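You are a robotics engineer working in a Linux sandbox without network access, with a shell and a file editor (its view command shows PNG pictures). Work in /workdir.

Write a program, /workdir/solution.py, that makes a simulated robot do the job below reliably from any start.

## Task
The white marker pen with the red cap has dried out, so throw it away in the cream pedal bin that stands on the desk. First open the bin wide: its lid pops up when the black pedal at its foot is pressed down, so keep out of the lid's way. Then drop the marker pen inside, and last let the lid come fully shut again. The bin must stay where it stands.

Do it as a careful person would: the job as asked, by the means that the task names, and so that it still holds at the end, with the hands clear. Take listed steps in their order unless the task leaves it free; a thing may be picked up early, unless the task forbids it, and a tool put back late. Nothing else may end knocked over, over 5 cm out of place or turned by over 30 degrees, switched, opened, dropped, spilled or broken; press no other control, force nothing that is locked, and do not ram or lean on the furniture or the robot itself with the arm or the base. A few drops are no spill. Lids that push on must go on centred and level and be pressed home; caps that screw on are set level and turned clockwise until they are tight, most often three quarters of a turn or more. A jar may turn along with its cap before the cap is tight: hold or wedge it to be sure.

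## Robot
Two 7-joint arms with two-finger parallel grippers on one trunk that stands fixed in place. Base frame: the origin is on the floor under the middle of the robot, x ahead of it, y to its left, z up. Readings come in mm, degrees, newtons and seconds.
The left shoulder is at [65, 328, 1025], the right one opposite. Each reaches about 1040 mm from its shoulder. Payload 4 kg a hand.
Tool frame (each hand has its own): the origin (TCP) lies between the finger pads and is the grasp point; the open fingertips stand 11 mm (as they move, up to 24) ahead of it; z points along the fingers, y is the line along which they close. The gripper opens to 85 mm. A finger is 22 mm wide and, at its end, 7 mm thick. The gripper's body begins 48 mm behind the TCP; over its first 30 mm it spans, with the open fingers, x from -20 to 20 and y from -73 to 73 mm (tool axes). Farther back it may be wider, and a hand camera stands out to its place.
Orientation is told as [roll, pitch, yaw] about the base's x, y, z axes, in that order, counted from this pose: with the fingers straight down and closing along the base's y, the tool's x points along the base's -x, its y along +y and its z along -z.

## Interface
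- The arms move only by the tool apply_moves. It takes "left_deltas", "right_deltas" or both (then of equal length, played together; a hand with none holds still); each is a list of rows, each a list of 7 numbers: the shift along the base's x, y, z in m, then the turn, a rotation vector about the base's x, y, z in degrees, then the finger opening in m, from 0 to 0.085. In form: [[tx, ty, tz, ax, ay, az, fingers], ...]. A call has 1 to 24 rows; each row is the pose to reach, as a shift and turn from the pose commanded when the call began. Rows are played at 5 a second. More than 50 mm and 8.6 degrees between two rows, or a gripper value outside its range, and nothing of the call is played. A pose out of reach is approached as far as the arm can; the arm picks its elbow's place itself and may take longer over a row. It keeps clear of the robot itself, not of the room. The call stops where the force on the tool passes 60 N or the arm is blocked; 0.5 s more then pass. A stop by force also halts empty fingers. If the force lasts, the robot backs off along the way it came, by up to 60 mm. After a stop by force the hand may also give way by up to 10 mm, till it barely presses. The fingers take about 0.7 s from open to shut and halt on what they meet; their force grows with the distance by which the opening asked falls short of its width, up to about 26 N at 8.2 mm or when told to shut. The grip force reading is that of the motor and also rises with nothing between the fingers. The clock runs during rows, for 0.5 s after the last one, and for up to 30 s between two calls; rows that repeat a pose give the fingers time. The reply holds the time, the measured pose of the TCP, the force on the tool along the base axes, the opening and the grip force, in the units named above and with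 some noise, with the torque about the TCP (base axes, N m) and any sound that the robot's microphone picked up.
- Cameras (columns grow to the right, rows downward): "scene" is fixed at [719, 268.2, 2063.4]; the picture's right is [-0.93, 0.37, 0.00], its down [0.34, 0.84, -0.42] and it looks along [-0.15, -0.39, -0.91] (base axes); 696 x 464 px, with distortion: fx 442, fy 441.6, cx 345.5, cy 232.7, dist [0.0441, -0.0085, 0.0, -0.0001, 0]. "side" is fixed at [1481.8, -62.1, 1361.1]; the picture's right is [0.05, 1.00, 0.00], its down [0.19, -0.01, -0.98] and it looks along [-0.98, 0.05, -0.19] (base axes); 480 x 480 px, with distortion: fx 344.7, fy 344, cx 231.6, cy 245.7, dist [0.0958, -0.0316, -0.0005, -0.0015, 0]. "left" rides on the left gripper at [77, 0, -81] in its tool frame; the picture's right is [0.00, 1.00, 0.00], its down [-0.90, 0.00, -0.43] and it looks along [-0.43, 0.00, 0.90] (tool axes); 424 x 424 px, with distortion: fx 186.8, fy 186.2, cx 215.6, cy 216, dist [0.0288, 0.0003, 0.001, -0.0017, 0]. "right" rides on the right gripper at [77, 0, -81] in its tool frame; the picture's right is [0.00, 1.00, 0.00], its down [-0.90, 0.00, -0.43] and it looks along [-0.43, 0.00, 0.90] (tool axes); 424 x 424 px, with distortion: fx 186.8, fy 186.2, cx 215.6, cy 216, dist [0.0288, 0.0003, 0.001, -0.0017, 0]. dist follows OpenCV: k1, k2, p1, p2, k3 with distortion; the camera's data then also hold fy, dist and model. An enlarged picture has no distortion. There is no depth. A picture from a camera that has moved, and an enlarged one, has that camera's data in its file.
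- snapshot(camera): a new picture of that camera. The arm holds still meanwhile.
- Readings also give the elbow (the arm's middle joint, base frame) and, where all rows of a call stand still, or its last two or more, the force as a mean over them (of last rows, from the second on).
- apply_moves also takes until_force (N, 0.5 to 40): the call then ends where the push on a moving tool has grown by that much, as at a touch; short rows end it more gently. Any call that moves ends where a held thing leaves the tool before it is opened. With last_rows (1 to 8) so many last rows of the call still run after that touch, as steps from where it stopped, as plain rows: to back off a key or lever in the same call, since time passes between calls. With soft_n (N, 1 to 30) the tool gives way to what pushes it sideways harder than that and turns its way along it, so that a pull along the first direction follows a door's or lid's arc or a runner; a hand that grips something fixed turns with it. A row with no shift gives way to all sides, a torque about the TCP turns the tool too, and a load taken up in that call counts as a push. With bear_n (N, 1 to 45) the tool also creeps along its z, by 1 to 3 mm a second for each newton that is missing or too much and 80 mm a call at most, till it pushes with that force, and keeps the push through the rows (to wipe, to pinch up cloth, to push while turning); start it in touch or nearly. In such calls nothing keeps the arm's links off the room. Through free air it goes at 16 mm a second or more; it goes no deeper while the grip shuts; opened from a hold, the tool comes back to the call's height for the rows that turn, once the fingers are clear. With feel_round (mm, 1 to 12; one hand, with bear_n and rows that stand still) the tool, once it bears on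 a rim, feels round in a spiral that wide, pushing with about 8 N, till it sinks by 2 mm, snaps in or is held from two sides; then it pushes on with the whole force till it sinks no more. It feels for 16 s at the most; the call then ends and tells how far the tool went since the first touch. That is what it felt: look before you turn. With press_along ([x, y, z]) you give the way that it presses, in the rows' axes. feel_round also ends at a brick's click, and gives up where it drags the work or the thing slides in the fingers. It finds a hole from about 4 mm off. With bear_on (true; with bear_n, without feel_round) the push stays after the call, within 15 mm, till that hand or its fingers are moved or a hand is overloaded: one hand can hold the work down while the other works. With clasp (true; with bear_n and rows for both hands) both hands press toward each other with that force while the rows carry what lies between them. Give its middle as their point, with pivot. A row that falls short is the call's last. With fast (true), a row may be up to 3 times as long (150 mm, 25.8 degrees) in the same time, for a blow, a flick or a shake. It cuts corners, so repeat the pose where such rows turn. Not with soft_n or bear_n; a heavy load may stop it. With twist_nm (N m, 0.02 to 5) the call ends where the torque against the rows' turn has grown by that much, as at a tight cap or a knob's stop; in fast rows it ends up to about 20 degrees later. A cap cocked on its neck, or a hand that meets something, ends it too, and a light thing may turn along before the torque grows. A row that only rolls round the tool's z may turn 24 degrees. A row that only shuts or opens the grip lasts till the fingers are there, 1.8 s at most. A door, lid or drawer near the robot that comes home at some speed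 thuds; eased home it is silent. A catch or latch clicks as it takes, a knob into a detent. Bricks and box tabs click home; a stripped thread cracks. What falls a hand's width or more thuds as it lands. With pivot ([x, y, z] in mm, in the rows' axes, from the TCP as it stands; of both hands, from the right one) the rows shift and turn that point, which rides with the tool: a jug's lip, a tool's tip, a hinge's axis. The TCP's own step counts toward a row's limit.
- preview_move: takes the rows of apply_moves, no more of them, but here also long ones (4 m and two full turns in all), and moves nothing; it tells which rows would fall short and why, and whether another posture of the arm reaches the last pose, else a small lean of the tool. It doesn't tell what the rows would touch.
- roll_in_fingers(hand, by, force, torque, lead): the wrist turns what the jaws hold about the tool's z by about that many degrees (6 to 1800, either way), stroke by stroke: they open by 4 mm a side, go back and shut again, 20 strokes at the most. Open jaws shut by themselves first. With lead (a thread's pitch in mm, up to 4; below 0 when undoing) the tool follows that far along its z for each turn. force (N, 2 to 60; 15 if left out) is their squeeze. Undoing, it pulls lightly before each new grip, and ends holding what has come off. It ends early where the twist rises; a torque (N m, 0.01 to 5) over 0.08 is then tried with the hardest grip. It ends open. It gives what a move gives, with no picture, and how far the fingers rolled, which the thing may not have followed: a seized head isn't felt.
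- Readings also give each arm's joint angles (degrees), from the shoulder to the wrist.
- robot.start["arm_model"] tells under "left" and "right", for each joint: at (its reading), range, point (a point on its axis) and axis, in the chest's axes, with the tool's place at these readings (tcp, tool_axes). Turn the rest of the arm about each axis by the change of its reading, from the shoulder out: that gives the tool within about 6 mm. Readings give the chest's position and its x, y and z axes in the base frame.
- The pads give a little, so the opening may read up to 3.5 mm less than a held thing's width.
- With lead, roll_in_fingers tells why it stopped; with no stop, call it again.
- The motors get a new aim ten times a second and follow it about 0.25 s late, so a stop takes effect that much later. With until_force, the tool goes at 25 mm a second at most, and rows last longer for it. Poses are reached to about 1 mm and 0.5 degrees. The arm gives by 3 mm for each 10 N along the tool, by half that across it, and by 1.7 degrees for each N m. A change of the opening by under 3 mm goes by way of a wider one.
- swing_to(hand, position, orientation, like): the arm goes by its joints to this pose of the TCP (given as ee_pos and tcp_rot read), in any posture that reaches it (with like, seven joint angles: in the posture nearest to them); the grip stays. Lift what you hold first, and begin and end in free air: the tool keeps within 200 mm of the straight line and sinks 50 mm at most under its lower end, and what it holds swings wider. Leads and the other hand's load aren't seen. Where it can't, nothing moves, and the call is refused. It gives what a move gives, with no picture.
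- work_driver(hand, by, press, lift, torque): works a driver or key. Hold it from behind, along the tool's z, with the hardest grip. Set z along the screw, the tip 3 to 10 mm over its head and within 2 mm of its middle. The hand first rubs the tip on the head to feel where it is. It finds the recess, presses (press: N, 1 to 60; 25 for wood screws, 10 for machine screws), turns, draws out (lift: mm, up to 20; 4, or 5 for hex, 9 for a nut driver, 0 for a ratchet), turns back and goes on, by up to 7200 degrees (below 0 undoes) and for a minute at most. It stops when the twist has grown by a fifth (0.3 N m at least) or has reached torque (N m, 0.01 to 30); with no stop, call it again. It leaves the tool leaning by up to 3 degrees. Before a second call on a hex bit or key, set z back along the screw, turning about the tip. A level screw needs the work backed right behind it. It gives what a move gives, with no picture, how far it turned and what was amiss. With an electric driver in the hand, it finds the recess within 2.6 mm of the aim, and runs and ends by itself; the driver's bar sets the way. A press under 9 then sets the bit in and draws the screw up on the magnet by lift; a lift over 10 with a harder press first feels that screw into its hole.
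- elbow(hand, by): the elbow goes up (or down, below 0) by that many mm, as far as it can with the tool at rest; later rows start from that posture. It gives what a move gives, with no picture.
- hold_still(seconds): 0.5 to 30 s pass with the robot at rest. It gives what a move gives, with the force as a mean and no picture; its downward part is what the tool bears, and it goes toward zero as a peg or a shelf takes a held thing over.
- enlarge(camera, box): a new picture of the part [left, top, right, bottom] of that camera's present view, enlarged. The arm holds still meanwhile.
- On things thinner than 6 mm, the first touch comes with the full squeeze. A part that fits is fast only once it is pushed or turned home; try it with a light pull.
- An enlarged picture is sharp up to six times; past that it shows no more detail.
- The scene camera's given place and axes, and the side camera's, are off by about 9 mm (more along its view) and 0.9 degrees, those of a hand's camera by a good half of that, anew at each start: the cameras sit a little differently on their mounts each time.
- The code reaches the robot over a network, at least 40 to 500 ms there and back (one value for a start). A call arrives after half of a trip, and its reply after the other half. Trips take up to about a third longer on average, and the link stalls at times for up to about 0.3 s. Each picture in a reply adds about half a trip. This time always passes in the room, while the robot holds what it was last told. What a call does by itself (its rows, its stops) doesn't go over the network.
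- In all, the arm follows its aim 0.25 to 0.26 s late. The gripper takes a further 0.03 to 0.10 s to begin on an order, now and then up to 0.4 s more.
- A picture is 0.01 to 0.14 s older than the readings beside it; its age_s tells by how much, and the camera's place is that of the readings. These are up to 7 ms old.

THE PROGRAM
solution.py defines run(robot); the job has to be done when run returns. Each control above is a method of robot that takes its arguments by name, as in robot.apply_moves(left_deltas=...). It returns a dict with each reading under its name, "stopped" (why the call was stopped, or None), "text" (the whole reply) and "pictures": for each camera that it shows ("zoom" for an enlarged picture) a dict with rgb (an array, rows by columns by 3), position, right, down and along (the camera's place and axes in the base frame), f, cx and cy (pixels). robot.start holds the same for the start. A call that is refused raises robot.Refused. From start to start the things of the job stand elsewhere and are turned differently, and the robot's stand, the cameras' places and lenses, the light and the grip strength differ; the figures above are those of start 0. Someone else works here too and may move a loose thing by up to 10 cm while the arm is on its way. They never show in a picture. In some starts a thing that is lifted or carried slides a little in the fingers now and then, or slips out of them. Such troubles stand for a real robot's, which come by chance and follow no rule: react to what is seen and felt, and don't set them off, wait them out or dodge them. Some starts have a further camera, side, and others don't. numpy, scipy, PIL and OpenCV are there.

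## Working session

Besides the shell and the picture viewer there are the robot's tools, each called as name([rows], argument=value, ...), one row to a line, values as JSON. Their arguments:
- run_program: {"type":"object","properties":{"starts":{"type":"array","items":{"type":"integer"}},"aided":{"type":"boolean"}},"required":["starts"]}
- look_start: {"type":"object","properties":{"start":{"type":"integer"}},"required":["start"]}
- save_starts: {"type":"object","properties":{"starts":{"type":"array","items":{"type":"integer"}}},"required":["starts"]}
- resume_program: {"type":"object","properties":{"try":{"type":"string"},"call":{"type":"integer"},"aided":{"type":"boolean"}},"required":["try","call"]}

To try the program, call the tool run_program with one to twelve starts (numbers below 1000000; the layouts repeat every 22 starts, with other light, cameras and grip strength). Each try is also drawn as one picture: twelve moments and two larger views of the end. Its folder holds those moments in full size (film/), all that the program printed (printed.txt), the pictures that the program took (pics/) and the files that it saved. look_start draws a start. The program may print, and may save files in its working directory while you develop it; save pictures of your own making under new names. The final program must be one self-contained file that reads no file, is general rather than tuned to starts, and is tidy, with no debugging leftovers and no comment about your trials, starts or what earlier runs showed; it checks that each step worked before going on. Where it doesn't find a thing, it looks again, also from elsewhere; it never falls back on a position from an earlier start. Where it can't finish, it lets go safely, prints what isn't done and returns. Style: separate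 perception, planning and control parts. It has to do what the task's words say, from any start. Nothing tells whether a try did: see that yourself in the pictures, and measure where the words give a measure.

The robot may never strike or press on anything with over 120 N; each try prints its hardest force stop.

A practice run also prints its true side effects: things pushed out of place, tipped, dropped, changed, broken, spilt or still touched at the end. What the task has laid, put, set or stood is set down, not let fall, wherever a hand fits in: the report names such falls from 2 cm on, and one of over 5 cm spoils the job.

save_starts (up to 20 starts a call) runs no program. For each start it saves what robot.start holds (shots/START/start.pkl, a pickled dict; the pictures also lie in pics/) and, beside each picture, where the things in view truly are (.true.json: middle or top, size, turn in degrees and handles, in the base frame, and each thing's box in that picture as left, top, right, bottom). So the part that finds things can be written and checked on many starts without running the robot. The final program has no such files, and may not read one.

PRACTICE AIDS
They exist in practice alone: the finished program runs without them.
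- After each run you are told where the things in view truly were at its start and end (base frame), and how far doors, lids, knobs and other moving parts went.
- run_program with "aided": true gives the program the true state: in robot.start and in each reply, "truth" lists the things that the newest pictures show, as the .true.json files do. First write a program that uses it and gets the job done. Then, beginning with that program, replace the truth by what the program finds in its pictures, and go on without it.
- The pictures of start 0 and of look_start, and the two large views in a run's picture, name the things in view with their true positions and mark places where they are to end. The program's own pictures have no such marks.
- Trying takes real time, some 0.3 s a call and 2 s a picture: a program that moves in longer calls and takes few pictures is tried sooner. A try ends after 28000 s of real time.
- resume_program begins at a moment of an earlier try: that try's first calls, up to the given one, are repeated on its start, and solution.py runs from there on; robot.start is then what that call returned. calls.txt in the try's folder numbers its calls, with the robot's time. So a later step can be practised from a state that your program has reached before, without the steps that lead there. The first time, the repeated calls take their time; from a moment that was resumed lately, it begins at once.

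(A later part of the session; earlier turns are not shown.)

```bash
cd /workdir && ls && cat src/0_head.py && cat src/1_perception.py
```

```text
cam.py
devlib.py
kin.py
lib.py
mm.py
mont.py
pics
runs
shots
solution.py
src
start0
t1.py
t2.py
t3.py
t4.py
t5.py
t6.py
t7.py
t8.py
t9.py
tab.py
v
"""Throw the white marker pen with the red cap into the cream pedal bin.

One hand fetches the pen. The other holds the pedal down while the pen is dropped in, and then
eases the lid shut.

Lengths are in mm, angles in radians and places in the base frame. The pose of a thing is
[x, y, z, yaw]. The bin's origin is the middle of its foot and its x points to the pedal. The pen's
origin is its middle and its x points to the cap. The pose of a hand is (position, rotation matrix).
"""
import itertools
from dataclasses import dataclass, replace

import cv2
import numpy as np
from scipy import ndimage
from scipy.spatial.transform import Rotation

HANDS = ("left", "right")
UP = np.array([0.0, 0.0, 1.0])
FINGERS_DOWN = np.diag([-1.0, 1.0, -1.0])
CAMERA_IN_TOOL = np.array([77.0, 0.0, -81.0])
CAMERA_LEAN = np.radians(25.5)
WIDE_OPEN = 85.0

BIN_RADIUS = 125.0
RIM_HEIGHT = 345.0
HINGE = np.array([-125.0, 0.0, 349.0])
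LID_PROFILE = np.array([[124.5, 0.0], [124.0, 7.0], [118.0, 16.0], [100.0, 24.0], [60.0, 30.0]])
PEDAL_MIDDLE = np.array([151.0, 0.0, 44.0])
PEDAL_HALF_SIZE = np.array([24.0, 46.0])
PEDAL_TRAVEL = 29.0

PEN_RADIUS = 9.0
PEN_HALF_LENGTH = 67.5
PEN_WHITE = (-60.0, 20.0)


def unit(vector):
    vector = np.asarray(vector, float)
    return vector / np.linalg.norm(vector, axis=-1, keepdims=True)


def turn(axis, angle):
    return Rotation.from_rotvec(unit(axis) * angle).as_matrix()


def heading(yaw):
    return np.stack([np.cos(yaw), np.sin(yaw), np.zeros_like(yaw)], -1)


def place(poses, points):
    """Points given in a thing's frame, in the base frame; for one pose or for a row of poses."""
    poses, points = np.asarray(poses, float), np.asarray(points, float)
    x, y, z, yaw = poses.T.reshape((4,) + poses.shape[:-1] + (1,) * (points.ndim - 1))
    a, b, c = np.moveaxis(points, -1, 0)
    cos, sin = np.cos(yaw), np.sin(yaw)
    return np.stack([x + cos * a - sin * b, y + sin * a + cos * b, z + c], -1)


def relative(pose, points):
    """Points given in the base frame, in a thing's frame."""
    return (np.asarray(points, float) - pose[:3]) @ turn(UP, pose[3])


# --------------------------------------------------------------------------------------------------
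# Perception
# --------------------------------------------------------------------------------------------------

class View:
    """A picture with its camera. For a hand's camera, `opening` tells where the fingers hide it."""

    CLEAR_STEP = {"light": 0.08, "tint": 0.12, "red": 0.4, "white": 0.4}

    def __init__(self, picture, shift=0.0, opening=None):
        self.eye = np.array(picture["position"], float) + shift
        self.axes = Rotation.from_matrix([picture["right"], picture["down"], picture["along"]]).as_matrix()
        self.focal = np.array([picture["f"], picture.get("fy") or picture["f"]], float)
        self.centre = np.array([picture["cx"], picture["cy"]], float)
        self.dist = np.zeros(5) if picture.get("dist") is None else np.array(picture["dist"], float)
        self.opening = opening
        rgb = np.asarray(picture["rgb"], np.float32)
        red, green, blue = np.moveaxis(np.log(rgb + 20), -1, 0)
        self.size = np.array(red.shape[::-1])
        tint = np.maximum(red - blue, blue - red - 0.3)
        self.layers = {"light": rgb.mean(2) / 255, "red": red - np.maximum(green, blue), "white": blue,
                       "tint": tint}
        self._slopes = {}

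    def project(self, points):
        """Pixels of the points, and which of them are in view."""
        x, y, depth = np.moveaxis((points - self.eye) @ self.axes.T, -1, 0)
        x, y = x / np.maximum(depth, 1), y / np.maximum(depth, 1)
        r2 = np.minimum(x * x + y * y, 3)
        k1, k2, p1, p2, k3 = self.dist
        gain = 1 + r2 * (k1 + r2 * (k2 + r2 * k3))
        pixels = self.centre + self.focal * np.stack([x * gain + 2 * p1 * x * y + p2 * (r2 + 2 * x * x),
                                                      y * gain + 2 * p2 * x * y + p1 * (r2 + 2 * y * y)], -1)
        seen = (depth > 1) & ((pixels > 1) & (pixels < self.size - 2)).all(-1)
        if self.opening is not None:
            seen &= (y < 0.1) | ((y < 0.6) & (np.abs(x) < (self.opening / 2 - 4) / 115))
        return pixels, seen

    def on_level(self, pixels, height):
        """Where the rays through the pixels meet a level plane; rays that miss it are left out."""
        matrix = np.vstack([np.column_stack([np.diag(self.focal), self.centre]), UP])
        flat = cv2.undistortPoints(np.array(pixels, float).reshape(-1, 1, 2), matrix, self.dist)[:, 0]
        rays = np.column_stack([flat, np.ones(len(flat))]) @ self.axes
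        rays = rays[rays[:, 2] < -0.1]
        return self.eye + rays * (height - self.eye[2]) / rays[:, 2:]

    @staticmethod
    def _read(image, pixels):
        return ndimage.map_coordinates(image, [pixels[..., 1], pixels[..., 0]], order=1, mode="nearest")

    def sample(self, layer, points):
        pixels, seen = self.project(points)
        return self._read(self.layers[layer], pixels), seen

    def support(self, layer, strokes, blur):
        """How well each stroke lies on an edge that rises to its left: -1 to 1, and 0 if unseen."""
        blur = 0.5 * round(2 * float(np.clip(blur, 1, 12)))
        if (layer, blur) not in self._slopes:
            self._slopes[layer, blur] = [2.5 * blur * ndimage.gaussian_filter(self.layers[layer], blur, order)
                                         for order in ((0, 1), (1, 0))]
        ends, seen = self.project(strokes)
        way = ends[..., 1, :] - ends[..., 0, :]
        way /= np.linalg.norm(way, axis=-1, keepdims=True) + 1e-9
        across, down = (self._read(slope, ends.mean(-2)) for slope in self._slopes[layer, blur])
        rise = across * way[..., 1] - down * way[..., 0]
        return seen.all(-1) * rise / (np.abs(rise) + self.CLEAR_STEP[layer])


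def strokes_along(corners, spacing):
    """Short strokes (start, end) along a line of corners."""
    corners = np.asarray(corners, float)
    points = [np.linspace(a, b, max(1, round(np.linalg.norm(b - a) / spacing)), endpoint=False)
              for a, b in zip(corners, corners[1:])]
    points = np.vstack(points + [corners[-1:]])
    return np.stack([points[:-1], points[1:]], 1)


def circle(radius, height, count=60):
    angles = np.linspace(0, 2 * np.pi, count + 1)
    return strokes_along(radius * heading(angles) + height * UP, np.inf)


def fit_outline(view, outline, pose, steps, rounds, span=2):
    """The pose near the given one at which a thing's outline lies best on the picture's edges.

    outline(eye) gives {layer: strokes} in the thing's frame. The search grid is halved each round.
    """
    pose, steps = np.array(pose, float), np.array(steps, float)
    for _ in range(rounds):
        grid = [np.arange(-span, span + 1) * step if step else [0.0] for step in steps]
        poses = pose + np.array(list(itertools.product(*grid)))
        total = np.zeros(len(poses))
        for layer, strokes in outline(relative(pose, view.eye)).items():
            if len(strokes):
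                distance = np.linalg.norm(place(pose, strokes) - view.eye, axis=-1).mean()
                blur = 0.6 * steps[:3].max() * view.focal[0] / distance
                total += view.support(layer, place(poses, strokes), blur).sum(1)
        if total.max() > 0:
            pose = poses[total.argmax()]
        steps, span = steps / 2, 2
    return pose


def mean_support(view, pose, strokes, layer="light"):
    """Mean support of the strokes that are in view; 0 if few are."""
    strokes = place(pose, strokes)
    seen = view.project(strokes)[1].all(-1)
    return view.support(layer, strokes, 1.5)[seen].mean() if seen.sum() >= 8 else 0.0


def camera_offset(picture, position, rotation):
    """Where a hand's camera really sits (tool axes), from the sides of its shut finger pads."""
    in_tool = dict(picture, position=(picture["position"] - position) @ rotation,
                   **{axis: picture[axis] @ rotation for axis in ("right", "down", "along")})
    edges = ([[0.8, 24], [0.8, -10.3], [5.8, -10.3], [5.8, 16]], [[-5.8, 24], [5.8, 24]],
             [[-5.8, 16], [-5.8, -10.3], [-0.8, -10.3], [-0.8, 24]])
    pads = np.vstack([strokes_along([[11, y, z] for y, z in edge], 1.5) for edge in edges])
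    view = View(in_tool)
    pose = fit_outline(view, lambda eye: {"light": pads}, np.zeros(4), [1.6, 1.6, 2.4, 0], 4, span=9)
    return -pose[:3] if mean_support(view, pose, pads) > 0.25 else None


def unhidden(strokes, eye):
    """The strokes that the bin's own body does not hide."""
    middle = strokes.mean(1)
    ray = eye - middle
    nearest = -(middle[:, :2] * ray[:, :2]).sum(1) / (ray[:, :2] ** 2).sum(1)
    to_top = np.where(ray[:, 2] > 1, (HINGE[2] - middle[:, 2]) / np.maximum(ray[:, 2], 1), 1)
    passing = middle + np.clip(nearest, 0, np.clip(to_top, 0, 1))[:, None] * ray
    return strokes[np.hypot(passing[:, 0], passing[:, 1]) > BIN_RADIUS - 4]


def lid_strokes(eye, angle=0.0):
    """The contour of the domed lid, opened by that angle."""
    swing = turn([0, -1, 0], angle)
    eye = (eye - HINGE) @ swing - [BIN_RADIUS, 0, 0]
    outward = heading(np.linspace(0, 2 * np.pi, 61))
    sight = eye - BIN_RADIUS * outward
    normals = np.column_stack([sight[:, 2], -(sight * outward).sum(1)]) * (1 if eye[2] > 0 else -1)
    radius, height = LID_PROFILE[(normals @ LID_PROFILE.T).argmax(1)].T
    points = radius[:, None] * outward + height[:, None] * UP + [BIN_RADIUS, 0, 0]
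    return strokes_along((points if eye[2] > 0 else points[::-1]) @ swing.T + HINGE, np.inf)


def body_strokes(eye):
    """The borders of the bin's two black rings, and the flanks of its cream body."""
    rings = np.vstack([circle(123, 335)[:, ::-1], circle(123, 22), circle(125, 1, 30)[:, ::-1]])
    facing = np.arctan2(eye[1], eye[0])
    aside = np.arccos(min(1.0, 122 / np.hypot(eye[0], eye[1])))
    left, right = 122 * heading(facing - aside), 122 * heading(facing + aside)
    return np.vstack([unhidden(rings, eye), strokes_along([left + 330 * UP, left + 30 * UP], 25),
                      strokes_along([right + 30 * UP, right + 330 * UP], 25)])


def pedal_strokes(eye):
    corners = [[-1, 0.85], [-0.7, 1], [0.7, 1], [1, 0.85], [1, -0.85], [0.7, -1], [-0.7, -1], [-1, -0.85]]
    corners = np.array(corners) * PEDAL_HALF_SIZE
    towards_eye = (corners * (eye - PEDAL_MIDDLE)[:2]).sum(1) > 0
    points = np.column_stack([corners, np.where(towards_eye, -7.0, -2.0)]) + PEDAL_MIDDLE
    return unhidden(strokes_along(points, 5), eye)


def tab_strokes():
    return strokes_along([[127, 37, 352], [146, 37, 352], [146, -37, 352], [127, -37, 352]], 5)


def round_outline(eye):
    return {"light": np.vstack([lid_strokes(eye), body_strokes(eye)])}


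def bin_outline(eye):
    return dict(round_outline(eye), tint=pedal_strokes(eye))


def foot_outline(eye):
    return {"light": body_strokes(eye), "tint": pedal_strokes(eye)}


def pedal_evidence(view, pose, yaws):
    """For each yaw of the bin, how clearly the picture shows the pedal and the lid's tab there."""
    evidence = []
    for yaw in yaws:
        turned = np.append(pose[:3], yaw)
        parts = (pedal_strokes(relative(turned, view.eye)), tab_strokes())
        evidence.append(sum(view.support("tint", place(turned, part), 1.5).sum() * weight
                            for part, weight in zip(parts, (1.0, 1.5)) if len(part)))
    return np.array(evidence)


def lid_candidates(view, count=4):
    """Bin poses at which a picture from above shows a bright, smooth disc of the lid's size."""
    cell = 6.0
    x, y = np.meshgrid(np.arange(-100, 1300, cell), np.arange(-1100, 1100, cell), indexing="ij")
    a, b = np.meshgrid(*[np.arange(-24, 25) * cell] * 2, indexing="ij")
    radius = np.hypot(a, b) + 1e-9
    ring = np.exp(-0.5 * ((radius - BIN_RADIUS) / 4) ** 2)
    ring, disc = ring / ring.sum(), (radius < 105) / (radius < 105).sum()
    found = []
    for desk in np.arange(600.0, 901.0, 30.0):
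        light, seen = view.sample("light", np.stack([x, y, np.full_like(x, desk + HINGE[2])], -1))
        light = ndimage.gaussian_filter(light.astype(float), 0.8)
        slope_x, slope_y = np.gradient(light)
        steep = np.hypot(slope_x, slope_y)
        edge = -sum(cv2.filter2D(seen * slope / (steep + 0.02), -1, ring * way / radius)
                    for slope, way in ((slope_x, a), (slope_y, b)))
        score = edge * cv2.filter2D(seen * light / (1 + steep / 0.02), -1, disc)
        peaks = np.argwhere((score == ndimage.maximum_filter(score, 25)) & (score > 0.05))
        found += [(score[i, j], np.array([x[i, j], y[i, j], desk, 0.0])) for i, j in peaks]
    return [pose for _, pose in sorted(found, key=lambda item: -item[0])[:count]]


def find_bin(view):
    """The pose of the shut bin in a picture from above, or None."""
    poses = [fit_outline(view, round_outline, pose, [4, 4, 10, 0], 3) for pose in lid_candidates(view)]
    fits = [mean_support(view, pose, lid_strokes(relative(pose, view.eye))) for pose in poses]
    if not poses or max(fits) < 0.4:
        return None
    pose = poses[int(np.argmax(fits))]
    yaws = np.radians(np.arange(-180, 180, 2))
    pose[3] = yaws[pedal_evidence(view, pose, yaws).argmax()]
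    return pose


def measure_bin(view, guess):
    """The bin's pose from a nearer picture of all of it, and whether that shows the pedal; or None."""
    pose = fit_outline(view, round_outline, guess, [16, 16, 16, 0], 3, span=4)
    yaws = guess[3] + np.radians(np.arange(-180, 180, 2))
    pose[3] = yaws[pedal_evidence(view, pose, yaws).argmax()]
    pose = fit_outline(view, bin_outline, pose, [2, 2, 2, 0.02], 3)
    eye = relative(pose, view.eye)
    if mean_support(view, pose, round_outline(eye)["light"]) < 0.3:
        return None
    return pose, mean_support(view, pose, pedal_strokes(eye), "tint") > 0.35


def measure_pedal(view, guess):
    """The bin's pose from a close picture of its pedal, or None."""
    pose = fit_outline(view, foot_outline, guess, [4, 4, 0, 0.03], 3, span=3)
    return pose if mean_support(view, pose, pedal_strokes(relative(pose, view.eye)), "tint") > 0.35 else None


def lid_angle(view, pose):
    """How far the lid stands open, or None if the picture does not show it."""
    eye = relative(pose, view.eye)
    angles = np.radians(np.arange(-3, 96))
    fits = [mean_support(view, pose, lid_strokes(eye, angle)) for angle in angles]
    return angles[int(np.argmax(fits))] if max(fits) > 0.25 else None


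def pen_outline(eye):
    """The pen's red cap and white barrel, as seen from the eye."""
    facing = unit(eye * [0, 1, 1])
    side = np.cross(facing, [1, 0, 0])

    def band(first, last, radius):
        first, last = np.array([first, 0, 0]), np.array([last, 0, 0])
        return [strokes_along([first - radius * side, last - radius * side], 5),
                strokes_along([last + radius * side, first + radius * side], 5)]

    def border(x):
        return strokes_along([[x, 0, 0] + 8 * facing + way * side for way in (5, -5)], 1.5)

    low, high = PEN_WHITE
    return {"red": np.vstack(band(high + 3, 62, 9.7) + [border(high), border(low)[:, ::-1]]),
            "white": np.vstack(band(low + 2, high - 2, PEN_RADIUS) + [border(low), border(high)[:, ::-1]])}


def pen_likeness(view, poses):
    """0 to 1: a red strip of the cap's size in line with a white one, both set off on all sides."""
    cap, barrel = np.linspace(26, 60, 6), np.linspace(-54, 14, 8)

    def strip(layer, xs, y):
        points = np.column_stack([xs, np.full(len(xs), y), np.zeros(len(xs))])
        values, seen = view.sample(layer, place(poses, points))
        return np.where(seen, values, np.nan)

    red, white = strip("red", cap, 0), strip("white", barrel, 0)
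    contrasts = [(red - strip("red", cap, y)) / 0.5 for y in (-16, 16)]
    contrasts += [(white - strip("white", barrel, y)) / 0.3 for y in (-16, 16)]
    contrasts += [(red - strip("red", barrel[2:], 0)) / 0.5, (red - strip("red", [77], 0)) / 0.5,
                  (white - strip("white", [-74], 0)) / 0.3]
    parts = [np.tanh(np.nan_to_num(contrast)).clip(0, 1).mean(1) for contrast in contrasts]
    return np.prod(parts, 0) ** 0.5


def red_blobs(view):
    """Pixel centres of the red patches in the picture."""
    red = ndimage.gaussian_filter(view.layers["red"], 0.8)
    centres = []
    for level in (0.35, 0.6):
        _, _, stats, middles = cv2.connectedComponentsWithStats(np.uint8(red > np.median(red) + level))
        centres += list(middles[1:][stats[1:, cv2.CC_STAT_AREA] >= 8])
    return np.array(centres).reshape(-1, 2)


def find_pen(view, level):
    """The pose of the pen where it lies on a surface of that height, or None."""
    blobs = red_blobs(view)
    caps = view.on_level(blobs, level + PEN_RADIUS) if len(blobs) else []
    yaws = np.radians(np.arange(-180, 180, 4))
    best, likeness = None, 0.4
    for cap in caps:
        poses = np.vstack([np.column_stack([cap - back * heading(yaws), yaws]) for back in (38, 44, 50)])
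        scores = pen_likeness(view, poses)
        if scores.max() > likeness:
            best, likeness = poses[scores.argmax()], scores.max()
    return None if best is None else fit_outline(view, pen_outline, best, [2, 2, 0, 0.03], 3, span=3)


def pen_in_bin(view, pose):
    """Whether a picture into the open bin shows the red cap on its dark floor."""
    a, b = np.meshgrid(*[np.arange(-112.0, 113.0, 4.0)] * 2)
    floor = np.stack([a, b, np.full_like(a, 25.0)], -1)[np.hypot(a, b) < 112]
    eye = relative(pose, view.eye)
    at_rim = floor + (eye - floor) * (RIM_HEIGHT - 25) / (eye[2] - 25)
    red, seen = view.sample("red", place(pose, floor))
    red = red[seen & (np.hypot(at_rim[:, 0], at_rim[:, 1]) < 112)]
    return len(red) > 200 and (red > np.median(red) + 0.35).sum() >= 12
```

```bash
cd /workdir && cat src/2_planning.py && cat t9.py && cat t4.py && cat devlib.py && cat solution.py
```

```text
# --------------------------------------------------------------------------------------------------
# Planning
# --------------------------------------------------------------------------------------------------

GRASP_OPENING = 32.0
FINGERTIP = 23.5
SWING_GAP = 28.0
LINE_GAP = 4.0
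LID_SHUT, LID_OPEN, LID_MOVING = np.radians([[0, 0], [62, 94], [0, 94]])
JOINT_WEIGHTS = np.array([1.0, 1.0, 0.8, 0.7, 0.5, 0.5, 0.3])

# Balls that cover the arm: from joint, to joint, share of the way, radius.
ARM_BALLS = np.array([[0, 1, -0.7, 50], [0, 1, 0.1, 52], [1, 3, 0, 72], [1, 3, 0.2, 62], [1, 3, 0.4, 52],
                      [1, 3, 0.6, 52], [1, 3, 0.8, 62], [3, 5, 0, 72], [3, 5, 0.25, 58], [3, 5, 0.5, 46],
                      [3, 5, 0.75, 52], [3, 5, 1, 64], [5, 6, 0.4, 50], [5, 6, 0.8, 48]])
UPPER_ARM, WRIST = 6, 11
# Balls that cover the hand, in tool axes: x, y, z, radius, share of the fingers' travel.
HAND_BALLS = np.array([[0, 0, -130, 46, 0], [0, 0, -92, 42, 0], [80, 0, -92, 32, 0], [48, 0, -115, 24, 0],
                       [58, 26, -158, 28, 0], [58, -26, -158, 28, 0], [-38, 0, -105, 28, 0],
                       [0, 42, -74, 24, 0.2], [0, -42, -74, 24, -0.2], [0, 22, -42, 22, 0.7],
                       [0, -22, -42, 22, -0.7], [0, 6, -12, 14, 1], [0, -6, -12, 14, -1],
                       [0, 1, 13, 13, 1], [0, -1, 13, 13, -1]])
# Balls that cover the robot's mast and head.
MAST_BALLS = np.array([[-50, 0, z, 45] for z in range(780, 1500, 60)] + [[-25, y, 1540, 90] for y in (-35, 35)])


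class Arm:
    """The kinematics of one arm, for many postures at once."""

    def __init__(self, start, hand):
        model = start["arm_model"][hand]
        origin, chest = np.array(start["chest position"]), np.array(start["chest axes"]).T
        self.hand = hand
        self.home = np.radians(model["at"])
        self.low, self.high = np.radians(model["range"]).T
        self.points = np.array(model["point"]) @ chest.T + origin
        self.axes = unit(np.array(model["axis"]) @ chest.T)
        self.tcp = chest @ model["tcp"] + origin
        self.tool = Rotation.from_matrix(chest @ np.array(model["tool_axes"]).T).as_matrix()

    def forward(self, postures):
        """The tool's position and rotation, and a point on and the direction of each joint's axis."""
        angles = (np.atleast_2d(postures) - self.home)[..., None, None]
        rotation, shift = np.tile(np.eye(3), (len(angles), 1, 1)), 0.0
        points, axes = [], []
        for point, axis, angle in zip(self.points, self.axes, angles.swapaxes(0, 1)):
            points.append(rotation @ point + shift)
            axes.append(rotation @ axis)
            skew = np.cross(np.eye(3), axis)
            rotation = rotation @ (np.eye(3) + np.sin(angle) * skew + (1 - np.cos(angle)) * (skew @ skew))
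            shift = points[-1] - rotation @ point
        return rotation @ self.tcp + shift, rotation @ self.tool, np.stack(points, 1), np.stack(axes, 1)

    def pose(self, posture):
        position, rotation, _, _ = self.forward(posture)
        return position[0], rotation[0]

    def solve(self, positions, rotations, postures, rounds):
        """Postures near the given ones that put the tool at the poses, and which of them do."""
        for _ in range(rounds):
            position, rotation, points, axes = self.forward(postures)
            error = np.hstack([(positions - position) / 300,
                               Rotation.from_matrix(rotations @ rotation.swapaxes(1, 2)).as_rotvec()])
            jacobian = np.concatenate([np.cross(axes, position[:, None] - points) / 300, axes], 2)
            gram = jacobian.swapaxes(1, 2) @ jacobian + 0.002 * np.eye(6)
            step = (jacobian @ np.linalg.solve(gram, error[..., None]))[..., 0]
            step /= np.maximum(1, np.abs(step).max(1, keepdims=True) / 0.4)
            postures = np.clip(postures + step, self.low + 0.1, self.high - 0.1)
        return postures, np.linalg.norm(error, axis=1) < 0.004

    def balls(self, postures, opening, load=None):
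        """Centres and radii of balls that cover the arm, the hand and its load (points in tool axes)."""
        position, rotation, points, _ = self.forward(postures)
        first, second = points[:, ARM_BALLS[:, 0].astype(int)], points[:, ARM_BALLS[:, 1].astype(int)]
        in_tool = HAND_BALLS[:, :3] + np.outer(HAND_BALLS[:, 4], [0, opening / 2, 0])
        radii = np.append(ARM_BALLS[:, 3], HAND_BALLS[:, 3])
        if load is not None:
            in_tool, radii = np.vstack([in_tool, load]), np.append(radii, [PEN_RADIUS + 5] * len(load))
        return np.concatenate([first + (second - first) * ARM_BALLS[:, 2:3],
                               position[:, None] + in_tool @ rotation.swapaxes(1, 2)], 1), radii

    def strain(self, postures):
        """Grows near the joints' ends, and with a stretched or low elbow."""
        slack = np.minimum(postures - self.low, self.high - postures)
        elbow_height = self.forward(postures)[2][:, 3, 2] - self.points[1, 2]
        return (1.5 * np.clip(1 - slack / 0.45, 0, 1) ** 2).sum(1) + np.clip(0.6 - elbow_height / 250, 0, 3)


@dataclass(frozen=True)
class Room:
    """What a moving arm has to keep clear of."""
    bin_pose: np.ndarray
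    opening: float                  # of the moving hand
    load: np.ndarray = None         # points of what that hand holds, in tool axes
    lid: np.ndarray = None          # the range of angles that the lid may have; shut if None
    other_arm: tuple = None         # centres and radii of its balls
    free_spots: tuple = ()          # places on the desk that are known to be free of clutter
    doubt: float = 0.0              # how far the bin may be from where it is thought to be
    avoid_pedal: bool = True

    def gaps(self, arm, postures):
        """For each posture and each ball of the arm, the distance to the nearest obstacle."""
        centres, radii = arm.balls(postures, self.opening, self.load)
        gaps = np.minimum(self._to_bin(relative(self.bin_pose, centres)) - self.doubt,
                          self._over_desk(centres, radii)) - radii
        gaps = np.minimum(gaps, self._to_balls(centres, MAST_BALLS[:, :3], MAST_BALLS[:, 3]) - radii)
        if self.other_arm is not None:
            gaps = np.minimum(gaps, self._to_balls(centres, *self.other_arm) - radii - 25)
        own = self._to_balls(centres[:, WRIST:], centres[:, :UPPER_ARM], radii[:UPPER_ARM]) - radii[WRIST:]
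        gaps[:, WRIST:] = np.minimum(gaps[:, WRIST:], own)
        gaps = np.minimum(gaps, np.minimum(centres[..., 0] + 330, 1750 - centres[..., 2]) - radii)
        return gaps[:, 3:]

    @staticmethod
    def _to_balls(points, centres, radii):
        squares = ((points ** 2).sum(-1)[..., None] + (centres ** 2).sum(-1)[..., None, :]
                   - 2 * points @ centres.swapaxes(-1, -2))
        return (np.sqrt(np.maximum(squares, 0)) - radii).min(-1)

    def _over_desk(self, centres, radii):
        """Clutter may stand anywhere but near the free spots, where fingers and pen may touch down."""
        away = np.full(centres.shape[:2], 1e3)
        for spot in self.free_spots:
            away = np.minimum(away, np.linalg.norm(centres[..., :2] - spot[:2], axis=-1))
        slim = radii < 15
        clutter = np.clip(0.5 * (away - np.where(slim, 150, 45)), np.where(slim, -35, 0), 110)
        return centres[..., 2] - self.bin_pose[2] - clutter

    def _to_bin(self, points):
        def distance(*beyond):
            beyond = np.array(beyond)
            return np.linalg.norm(np.maximum(beyond, 0), axis=0) + np.minimum(beyond.max(0), 0)

        x, y, z = np.moveaxis(points, -1, 0)
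        radius = np.hypot(x, y)
        lid = LID_SHUT if self.lid is None else self.lid
        depth = 70 if lid[0] > 0 else 0
        parts = [distance(np.abs(radius - BIN_RADIUS + 4) - 4, z - RIM_HEIGHT),
                 distance(radius - BIN_RADIUS, z - RIM_HEIGHT + depth)]
        if self.avoid_pedal:
            parts.append(distance(np.abs(x - PEDAL_MIDDLE[0]) - PEDAL_HALF_SIZE[0],
                                  np.abs(y) - PEDAL_HALF_SIZE[1], z - PEDAL_MIDDLE[2]))
        x, z = x - HINGE[0], z - HINGE[2]
        angle = np.clip(np.arctan2(z, x), *lid)
        along, over = x * np.cos(angle) + z * np.sin(angle), z * np.cos(angle) - x * np.sin(angle)
        parts.append(distance(np.hypot(along - BIN_RADIUS, y) - BIN_RADIUS - 2, np.abs(over - 15) - 17))
        parts.append(distance(np.abs(along - 255) - 18, np.abs(y) - 38, np.abs(over - 3) - 4))
        return np.min(parts, 0)


@dataclass
class Option:
    """A way to do a step: the arm swings to the first pose and goes on through the others in lines."""
    poses: list
    cost: float = 0.0
    postures: np.ndarray = None


def travel(first, second):
    return (np.abs(first - second) * JOINT_WEIGHTS).sum(-1)


def crowding(gaps):
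    return np.exp(-np.clip(gaps, 0, None) / 20).sum(-1)


def rank_options(arm, now, options, room, line_room=None, then=None):
    """The options that the arm can follow clear of the room, best first, each with its postures."""
    rng = np.random.default_rng(0)
    seeds = np.vstack([now, now + rng.normal(0, 0.45, (9, 7)), rng.uniform(arm.low, arm.high, (14, 7))])
    seeds[10:, 3] = 1.4
    index = np.repeat(np.arange(len(options)), len(seeds))
    track = np.tile(seeds, (len(options), 1))[:, None]
    cost = np.array([option.cost for option in options])[index]
    positions, rotations = (np.array([[pose[k] for pose in option.poses] for option in options]) for k in (0, 1))
    last = positions.shape[1] - 1
    for k in range(last, -1, -1):
        if not len(index):
            return []
        found, good = arm.solve(positions[index, k], rotations[index, k], track[:, 0], 36 if k == last else 14)
        gaps = (line_room if k and line_room else room).gaps(arm, found)
        good &= gaps.min(1) > (LINE_GAP if k else SWING_GAP)
        if k < last:
            good &= np.abs(found - track[:, 0]).max(1) < 0.9
            good &= (line_room or room).gaps(arm, (found + track[:, 0]) / 2).min(1) > LINE_GAP
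        cost = cost + (arm.strain(found) + crowding(gaps)) * 1.5 / (last + 1)
        track = np.concatenate([found[:, None], track], 1) if k < last else found[:, None]
        index, track, cost = index[good], track[good], cost[good]
    cost = cost + 0.25 * travel(track[:, 0], now) + (0 if then is None else 0.2 * travel(track[:, -1], then))
    return [Option(options[index[i]].poses, cost[i], track[i]) for i in np.argsort(cost)[:40]]


def plan_path(arm, start, goal, room):
    """Postures between which the arm can go by its joints, clear of the room; or None."""
    rng = np.random.default_rng(0)
    ends = np.array([start, goal])
    needed = np.minimum(SWING_GAP - 3, room.gaps(arm, ends).min(0) - 2)
    lowest = arm.forward(ends)[0][:, 2].min() - 20
    shares = np.linspace(0, 1, int(np.clip(travel(start, goal) * 4, 5, 22)))[:, None]

    def rate(vias):
        corners = np.concatenate([np.tile(start, (len(vias), 1, 1)), vias, np.tile(goal, (len(vias), 1, 1))], 1)
        postures = (corners[:, :-1, None] + np.diff(corners, axis=1)[:, :, None] * shares).reshape(-1, 7)
        tool = arm.forward(postures)[0].reshape(len(vias), -1, 3)
        gaps = room.gaps(arm, postures)
        fault = np.maximum(needed - gaps, 0).max(1).reshape(len(vias), -1) + np.maximum(lowest - tool[..., 2], 0)
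        length = (np.linalg.norm(np.diff(corners, axis=1) * JOINT_WEIGHTS, axis=2).sum(1)
                  + np.linalg.norm(np.diff(tool, axis=1), axis=2).sum(1) / 200)
        return length + (fault.max(1) > 0) * 5 + 0.3 * fault.mean(1), fault.max(1) == 0

    best = np.linspace(start, goal, 4)[1:3]
    if rate(best[None])[1][0]:
        return [goal]
    for spread in (0.7, 0.5, 0.4, 0.3, 0.3, 0.2, 0.2, 0.12, 0.08):
        noise = rng.normal(0, 1, (48, 1, 7)) + 0.6 * rng.normal(0, 1, (48, 2, 7))
        vias = np.clip(best + noise * np.linspace(0, spread, 48)[:, None, None], arm.low + 0.1, arm.high - 0.1)
        cost, clear = rate(vias)
        best, found = vias[cost.argmin()], clear[cost.argmin()]
    return [*best, goal] if found else None


def pointing(bearing, dip, roll=0.0):
    """The tool's rotation with the wrist at that bearing from the fingers, which dip below the level."""
    z = -heading(bearing) * np.cos(dip) - UP * np.sin(dip)
    x = -heading(bearing) * np.sin(dip) + UP * np.cos(dip)
    return turn(z, roll) @ np.column_stack([x, np.cross(z, x), z])


def camera_pose(eye, target, roll=0.0):
    """The tool's pose with which its camera looks from the eye at the target."""
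    back = unit(eye - target)
    rotation = pointing(np.arctan2(back[1], back[0]), np.arcsin(back[2]) - CAMERA_LEAN)
    rotation = turn(back, roll) @ rotation
    return eye - rotation @ CAMERA_IN_TOOL, rotation


def lowest_corner(rotation, opening):
    """The way from the TCP to the middle of the fingertips' lowest edge or corner."""
    corners = np.array([[x, y, FINGERTIP] for x in (-11, 11) for y in (-opening / 2 - 6, opening / 2 + 6)])
    corners = corners @ rotation.T
    return corners[corners[:, 2] < corners[:, 2].min() + 0.5].mean(0)


def bin_view_options(bin_pose, bearings):
    """Poses from which a hand's camera sees all of the bin, at these bearings from its pedal."""
    target = place(bin_pose, [40, 0, 130])
    return [Option([camera_pose(place(bin_pose, distance * heading(bearing) + height * UP), target, roll)],
                   abs(abs(bearing) - 1.05) + abs(roll) + abs(distance - 350) / 200 + abs(height - 480) / 200)
            for bearing in bearings for distance in (300, 350, 420) for height in (480, 560)
            for roll in (-0.5, 0, 0.5)]


def desk_view_options(spot):
    """Poses from which a hand's camera looks at a spot on the desk from well above."""
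    return [Option([camera_pose(spot + 380 * (np.cos(dip) * heading(bearing) + np.sin(dip) * UP), spot)], -dip)
            for bearing in np.radians(np.arange(0, 360, 30)) for dip in np.radians([50, 70, 88])]


def grasp_poses(pen_pose, rotation, along):
    """Over the pen for a look, just over it, and round it with the fingertips near the desk."""
    grasp = place(pen_pose, [along, 0, 0])
    grasp[2] += 1.5 - PEN_RADIUS - lowest_corner(rotation, GRASP_OPENING)[2]
    grasp -= rotation[:, 2] * (pen_pose[2] - grasp[2]) / rotation[2, 2] * [1, 1, 0] * 0.8
    return [(grasp + 70 * UP - 45 * rotation[:, 2], rotation), (grasp + 32 * UP, rotation), (grasp, rotation)]


def grasp_options(pen_pose):
    """Grasps across the pen's barrel, from straight above or leaning."""
    options = []
    for flip, lean, roll, along in itertools.product((0, np.pi), np.radians([-15, 0, 15, 30, 45]),
                                                     np.radians([0, -14, 14]), (0, -35, 40)):
        bearing = pen_pose[3] + flip
        rotation = turn(heading(bearing), roll) @ pointing(bearing, np.pi / 2 - lean)
        camera_far_side = max(0.0, rotation[:2, 0] @ unit(pen_pose[:2]))
        cost = 1.5 * lean ** 2 + 8 * abs(roll) + abs(along) / 25 + 0.4 * camera_far_side
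        options.append(Option(grasp_poses(pen_pose, rotation, along), cost))
    return options


def press_poses(bin_pose, rotation):
    """Over the pedal for a look, with the fingertips on it, and with the pedal down."""
    touch = place(bin_pose, PEDAL_MIDDLE + [3, 0, 0]) - lowest_corner(rotation, 0)
    over = touch + 65 * UP + 30 * heading(bin_pose[3]) - 40 * rotation[:, 2]
    return [(over, rotation), (touch, rotation), (touch - PEDAL_TRAVEL * UP, rotation)]


def press_options(bin_pose):
    """Ways to press the pedal with shut fingers that lean away from the bin."""
    return [Option(press_poses(bin_pose, pointing(bin_pose[3] + bearing, dip, roll)),
                   2 * abs(dip - 0.75) + 0.6 * abs(roll))
            for bearing in np.radians(np.arange(-90, 91, 15)) for dip in np.radians([28, 36, 44, 52])
            for roll in np.radians([-25, 0, 25])]


def drop_options(bin_pose):
    """Ways into the bin's mouth: from outside the lid's sweep, over the rim, and down to it."""
    options = []
    for bearing, dip, height in itertools.product(np.radians(np.arange(-120, 121, 15)),
                                                  np.radians([10, 25, 40, 55]), (0, 45)):
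        rotation = pointing(bin_pose[3] + bearing, dip)
        mouth = np.array([22, 0, RIM_HEIGHT + height])
        outside = heading(bearing) * 215 + [25, 0, RIM_HEIGHT + 105]
        way = place(bin_pose, [outside, [40, 0, RIM_HEIGHT + 90], mouth])
        options.append(Option([(point, rotation) for point in way], abs(dip - 0.75) + height / 45))
    return options


def waiting_options(bin_pose, pose):
    """Places over the desk where the pen can wait while the other hand goes to the pedal."""
    rotations = [pose[1]] + [pointing(bin_pose[3] + bearing, dip)
                             for bearing in np.radians([-90, -45, 0, 45, 90]) for dip in np.radians([45, 75])]
    options = [Option([(pose[0] + 70 * UP, pose[1])])]
    for ahead, height, rotation in itertools.product((300, 380, 460), (190, 300, 450), rotations):
        options.append(Option([(place(bin_pose, [ahead, 0, height]), rotation)], (height - 190) / 200))
    return options


def pen_points(pen_pose, hand_pose):
    """Points along the pen, in the axes of the tool that takes it at this pose."""
    points = place(pen_pose, np.outer(np.linspace(-1, 1, 5), [PEN_HALF_LENGTH - 5, 0, 0]))
    return (points - hand_pose[0]) @ hand_pose[1]


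def joined(arm, postures, opening):
    """The balls of an arm in several postures, as one obstacle."""
    centres, radii = arm.balls(postures, opening)
    return centres.reshape(-1, 3), np.tile(radii, len(centres))


def plan_press_and_drop(presser, carrier, postures, bin_pose, load):
    """A press and a drop that leave each other room, or None."""
    room = Room(bin_pose, 0.0, lid=LID_MOVING, free_spots=(place(bin_pose, PEDAL_MIDDLE),), avoid_pedal=False)
    for press in rank_options(presser, postures[presser.hand], press_options(bin_pose), room)[::8]:
        room = Room(bin_pose, WIDE_OPEN, load, LID_MOVING, joined(presser, press.postures[-1], 0.0))
        drops = rank_options(carrier, postures[carrier.hand], drop_options(bin_pose), room,
                             replace(room, lid=LID_OPEN))
        if drops:
            return press, drops[0]
    return None


def choose_roles(arms, postures, bin_pose, pen_pose):
    """Which arm carries the pen and which presses the pedal; None if neither way works."""
    room = Room(bin_pose, GRASP_OPENING, free_spots=(pen_pose,))
    choices = []
    for carrier, presser in itertools.permutations(arms.values()):
        grasps = rank_options(carrier, postures[carrier.hand], grasp_options(pen_pose), room)
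        plan = grasps and plan_press_and_drop(presser, carrier, postures, bin_pose,
                                              pen_points(pen_pose, grasps[0].poses[-1]))
        if plan:
            choices.append((grasps[0].cost + plan[0].cost + plan[1].cost, carrier.hand, presser.hand))
    return min(choices)[1:] if choices else None


from t4 import *
exec(open('src/2_planning.py').read())
np.set_printoptions(suppress=True,precision=0)
def desc(o,B):
    R=o.poses[0][1];z=R[:,2]
    return 'c%.1f bear %.0f dip %.0f rolly %.0f q%s'%(o.cost,(np.degrees(np.arctan2(-z[1],-z[0])-B[3])+180)%360-180,np.degrees(np.arcsin(-z[2])),np.degrees(np.arcsin(R[2,1])),np.degrees(o.postures[-1]))
if __name__=='__main__':
  for s in [0,1,2,10,12,14,17,18,21]:
    st=load(s);B,P=truth(s);arms={h:Arm(st,h) for h in HANDS};Q={h:a.home for h,a in arms.items()};t=time.time()
    room=Room(B,GRASP_OPENING,free_spots=(P,))
    for c,p in itertools.permutations(arms.values()):
        g=rank_options(c,Q[c.hand],grasp_options(P),room)
        if not g: print(s,c.hand,'no grasp');continue
        pl=plan_press_and_drop(p,c,Q,B,pen_points(P,g[0].poses[-1]))
        print(s,c.hand,desc(g[0],B),'%.1fs'%(time.time()-t))
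        if pl: print('    press',desc(pl[0],B),'\n    drop',desc(pl[1],B))
exec(open('src/0_head.py').read()+open('src/1_perception.py').read())
import json,glob,time,os
from mont import *
def truth(s):
    T={}
    for f in glob.glob(f'shots/{s}/pics/*.true.json'):
        for t in json.load(open(f))['things']: T[t['name']]=t
    l=T['pedal bin lid'];d=np.array(l['handles'][0])-l['pivot'];yaw=np.arctan2(d[1],d[0])
    m=T['marker pen']
    return np.array([*(np.array(l['pivot'][:2])+125*heading(yaw)[:2]),750,yaw]),np.array([*m['centre'],np.radians(m['yaw'])])
def err(a,b):
    if a is None: return None
    d=a-b;d[3]=(np.degrees(d[3])+180)%360-180;return np.round(d,1)
if __name__=='__main__':
  np.set_printoptions(suppress=True)
  for s in sorted(int(x) for x in os.listdir('shots')):
    st=load(s);B,P=truth(s);v=View(st['pictures']['scene']);t=time.time()
    b=find_bin(v);t1=time.time()
    if b is None: print(s,'NO BIN');continue
    p=find_pen(v,b[2])
    yaws=np.radians(np.arange(-180,180,2));e=pedal_evidence(v,b,yaws);far=np.abs((yaws-B[3]+np.pi)%(2*np.pi)-np.pi)>.4
    print(s,err(b,B),'%.2f'%mean_support(v,b,lid_strokes(relative(b,v.eye))),'ev %.1f/%.1f'%(e[~far].max(),e[far].max()),err(p,P),p is not None and '%.2f'%pen_likeness(v,p[None])[0],'%.1fs %.1fs'%(t1-t,time.time()-t1))
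import numpy as np, cv2, pickle, time
from scipy.spatial.transform import Rotation as Rot
R0=np.diag([-1.,1,-1])
def unit(v): v=np.asarray(v,float); return v/np.linalg.norm(v)
def rot_of(rpy): return Rot.from_euler('xyz',rpy,degrees=True).as_matrix()@R0
def rpy_of(R): return Rot.from_matrix(R@R0.T).as_euler('xyz',degrees=True)
def frame(z,x):
    z=unit(z);x=np.asarray(x,float);x=unit(x-z*(x@z));return np.column_stack([x,np.cross(z,x),z])
class Bot:
    def __init__(s,robot):
        s.r=robot;s.last=robot.start;s.grip={h:min(85,robot.start[h+'_width']) for h in('left','right')};s.n=0
    def pose(s,h): return np.array(s.last[h+'_ee_pos']),rot_of(s.last[h+'_tcp_rot'])
    def rows(s,h,p,R,g,step=40,ang=7):
        p0,Ra=s.pose(h);rv=Rot.from_matrix(R@Ra.T).as_rotvec(degrees=True);d=np.array(p)-p0
        n=max(1,int(np.ceil(max(np.linalg.norm(d)/step,np.linalg.norm(rv)/ang))))
        return [list(d*k/n/1000)+list(rv*k/n)+[g/1000] for k in range(1,n+1)]
    def move(s,h,p,R=None,g=None,step=40,**k):
        if R is None:R=s.pose(h)[1]
        if g is not None:s.grip[h]=g
        for _ in range(6):
            rows=s.rows(h,p,R,s.grip[h],step)
            s.last=s.r.apply_moves(**{h+'_deltas':rows[:24]},**k)
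            if len(rows)<=24 or s.last['stopped']:break
        s.show(h);return s.last
    def show(s,h):
        l=s.last;print('t',l['t'],h,l[h+'_ee_pos'],l[h+'_tcp_rot'],'F',l[h+'_contact_force'],'w',l[h+'_width'],'q',l[h+'_joint angles'],l['stopped'],[(t['name'],t.get('now',t.get('centre'))) for t in l.get('truth',[]) if 'bin' in t['name']],list(l.get('pictures',{})))
    def snap(s,cam,name,box=None):
        r=s.r.enlarge(camera=cam,box=box) if box else s.r.snapshot(camera=cam)
        p=r['pictures']['zoom' if box else cam];pickle.dump((p,{k:v for k,v in r.items() if k!='pictures'}),open(name+'.pkl','wb'));cv2.imwrite(name+'.png',p['rgb'][...,::-1]);return r
import numpy as np, cv2, pickle, time
from scipy.spatial.transform import Rotation as Rot
R0=np.diag([-1.,1,-1])
def unit(v): v=np.asarray(v,float); return v/np.linalg.norm(v)
def rot_of(rpy): return Rot.from_euler('xyz',rpy,degrees=True).as_matrix()@R0
def rpy_of(R): return Rot.from_matrix(R@R0.T).as_euler('xyz',degrees=True)
def frame(z,x):
    z=unit(z);x=np.asarray(x,float);x=unit(x-z*(x@z));return np.column_stack([x,np.cross(z,x),z])
class Bot:
    def __init__(s,robot):
        s.r=robot;s.last=robot.start;s.grip={h:min(85,robot.start[h+'_width']) for h in('left','right')};s.n=0
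    def pose(s,h): return np.array(s.last[h+'_ee_pos']),rot_of(s.last[h+'_tcp_rot'])
    def rows(s,h,p,R,g,step=40,ang=7):
        p0,Ra=s.pose(h);rv=Rot.from_matrix(R@Ra.T).as_rotvec(degrees=True);d=np.array(p)-p0
        n=max(1,int(np.ceil(max(np.linalg.norm(d)/step,np.linalg.norm(rv)/ang))))
        return [list(d*k/n/1000)+list(rv*k/n)+[g/1000] for k in range(1,n+1)]
    def move(s,h,p,R=None,g=None,step=40,**k):
        if R is None:R=s.pose(h)[1]
        if g is not None:s.grip[h]=g
        for _ in range(6):
            rows=s.rows(h,p,R,s.grip[h],step)
            s.last=s.r.apply_moves(**{h+'_deltas':rows[:24]},**k)
            if len(rows)<=24 or s.last['stopped']:break
        s.show(h);return s.last
    def show(s,h):
        l=s.last;print('t',l['t'],h,l[h+'_ee_pos'],l[h+'_tcp_rot'],'F',l[h+'_contact_force'],'w',l[h+'_width'],'q',l[h+'_joint angles'],l['stopped'],[(t['name'],t.get('now',t.get('centre'))) for t in l.get('truth',[]) if 'bin' in t['name']],list(l.get('pictures',{})))
    def snap(s,cam,name,box=None):
        r=s.r.enlarge(camera=cam,box=box) if box else s.r.snapshot(camera=cam)
        p=r['pictures']['zoom' if box else cam];pickle.dump((p,{k:v for k,v in r.items() if k!='pictures'}),open(name+'.pkl','wb'));cv2.imwrite(name+'.png',p['rgb'][...,::-1]);return r
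def run(robot):
    b=Bot(robot)
    b.last=robot.apply_moves(left_deltas=[[0]*7],right_deltas=[[0]*7])
    for h in('left','right'):
        r=robot.enlarge(camera=h,box=[156,205,276,325]);p=r['pictures']['zoom']
        pickle.dump((p,b.pose(h),b.last[h+'_width']),open(h+'.pkl','wb'));cv2.imwrite(h+'.png',p['rgb'][...,::-1])
```

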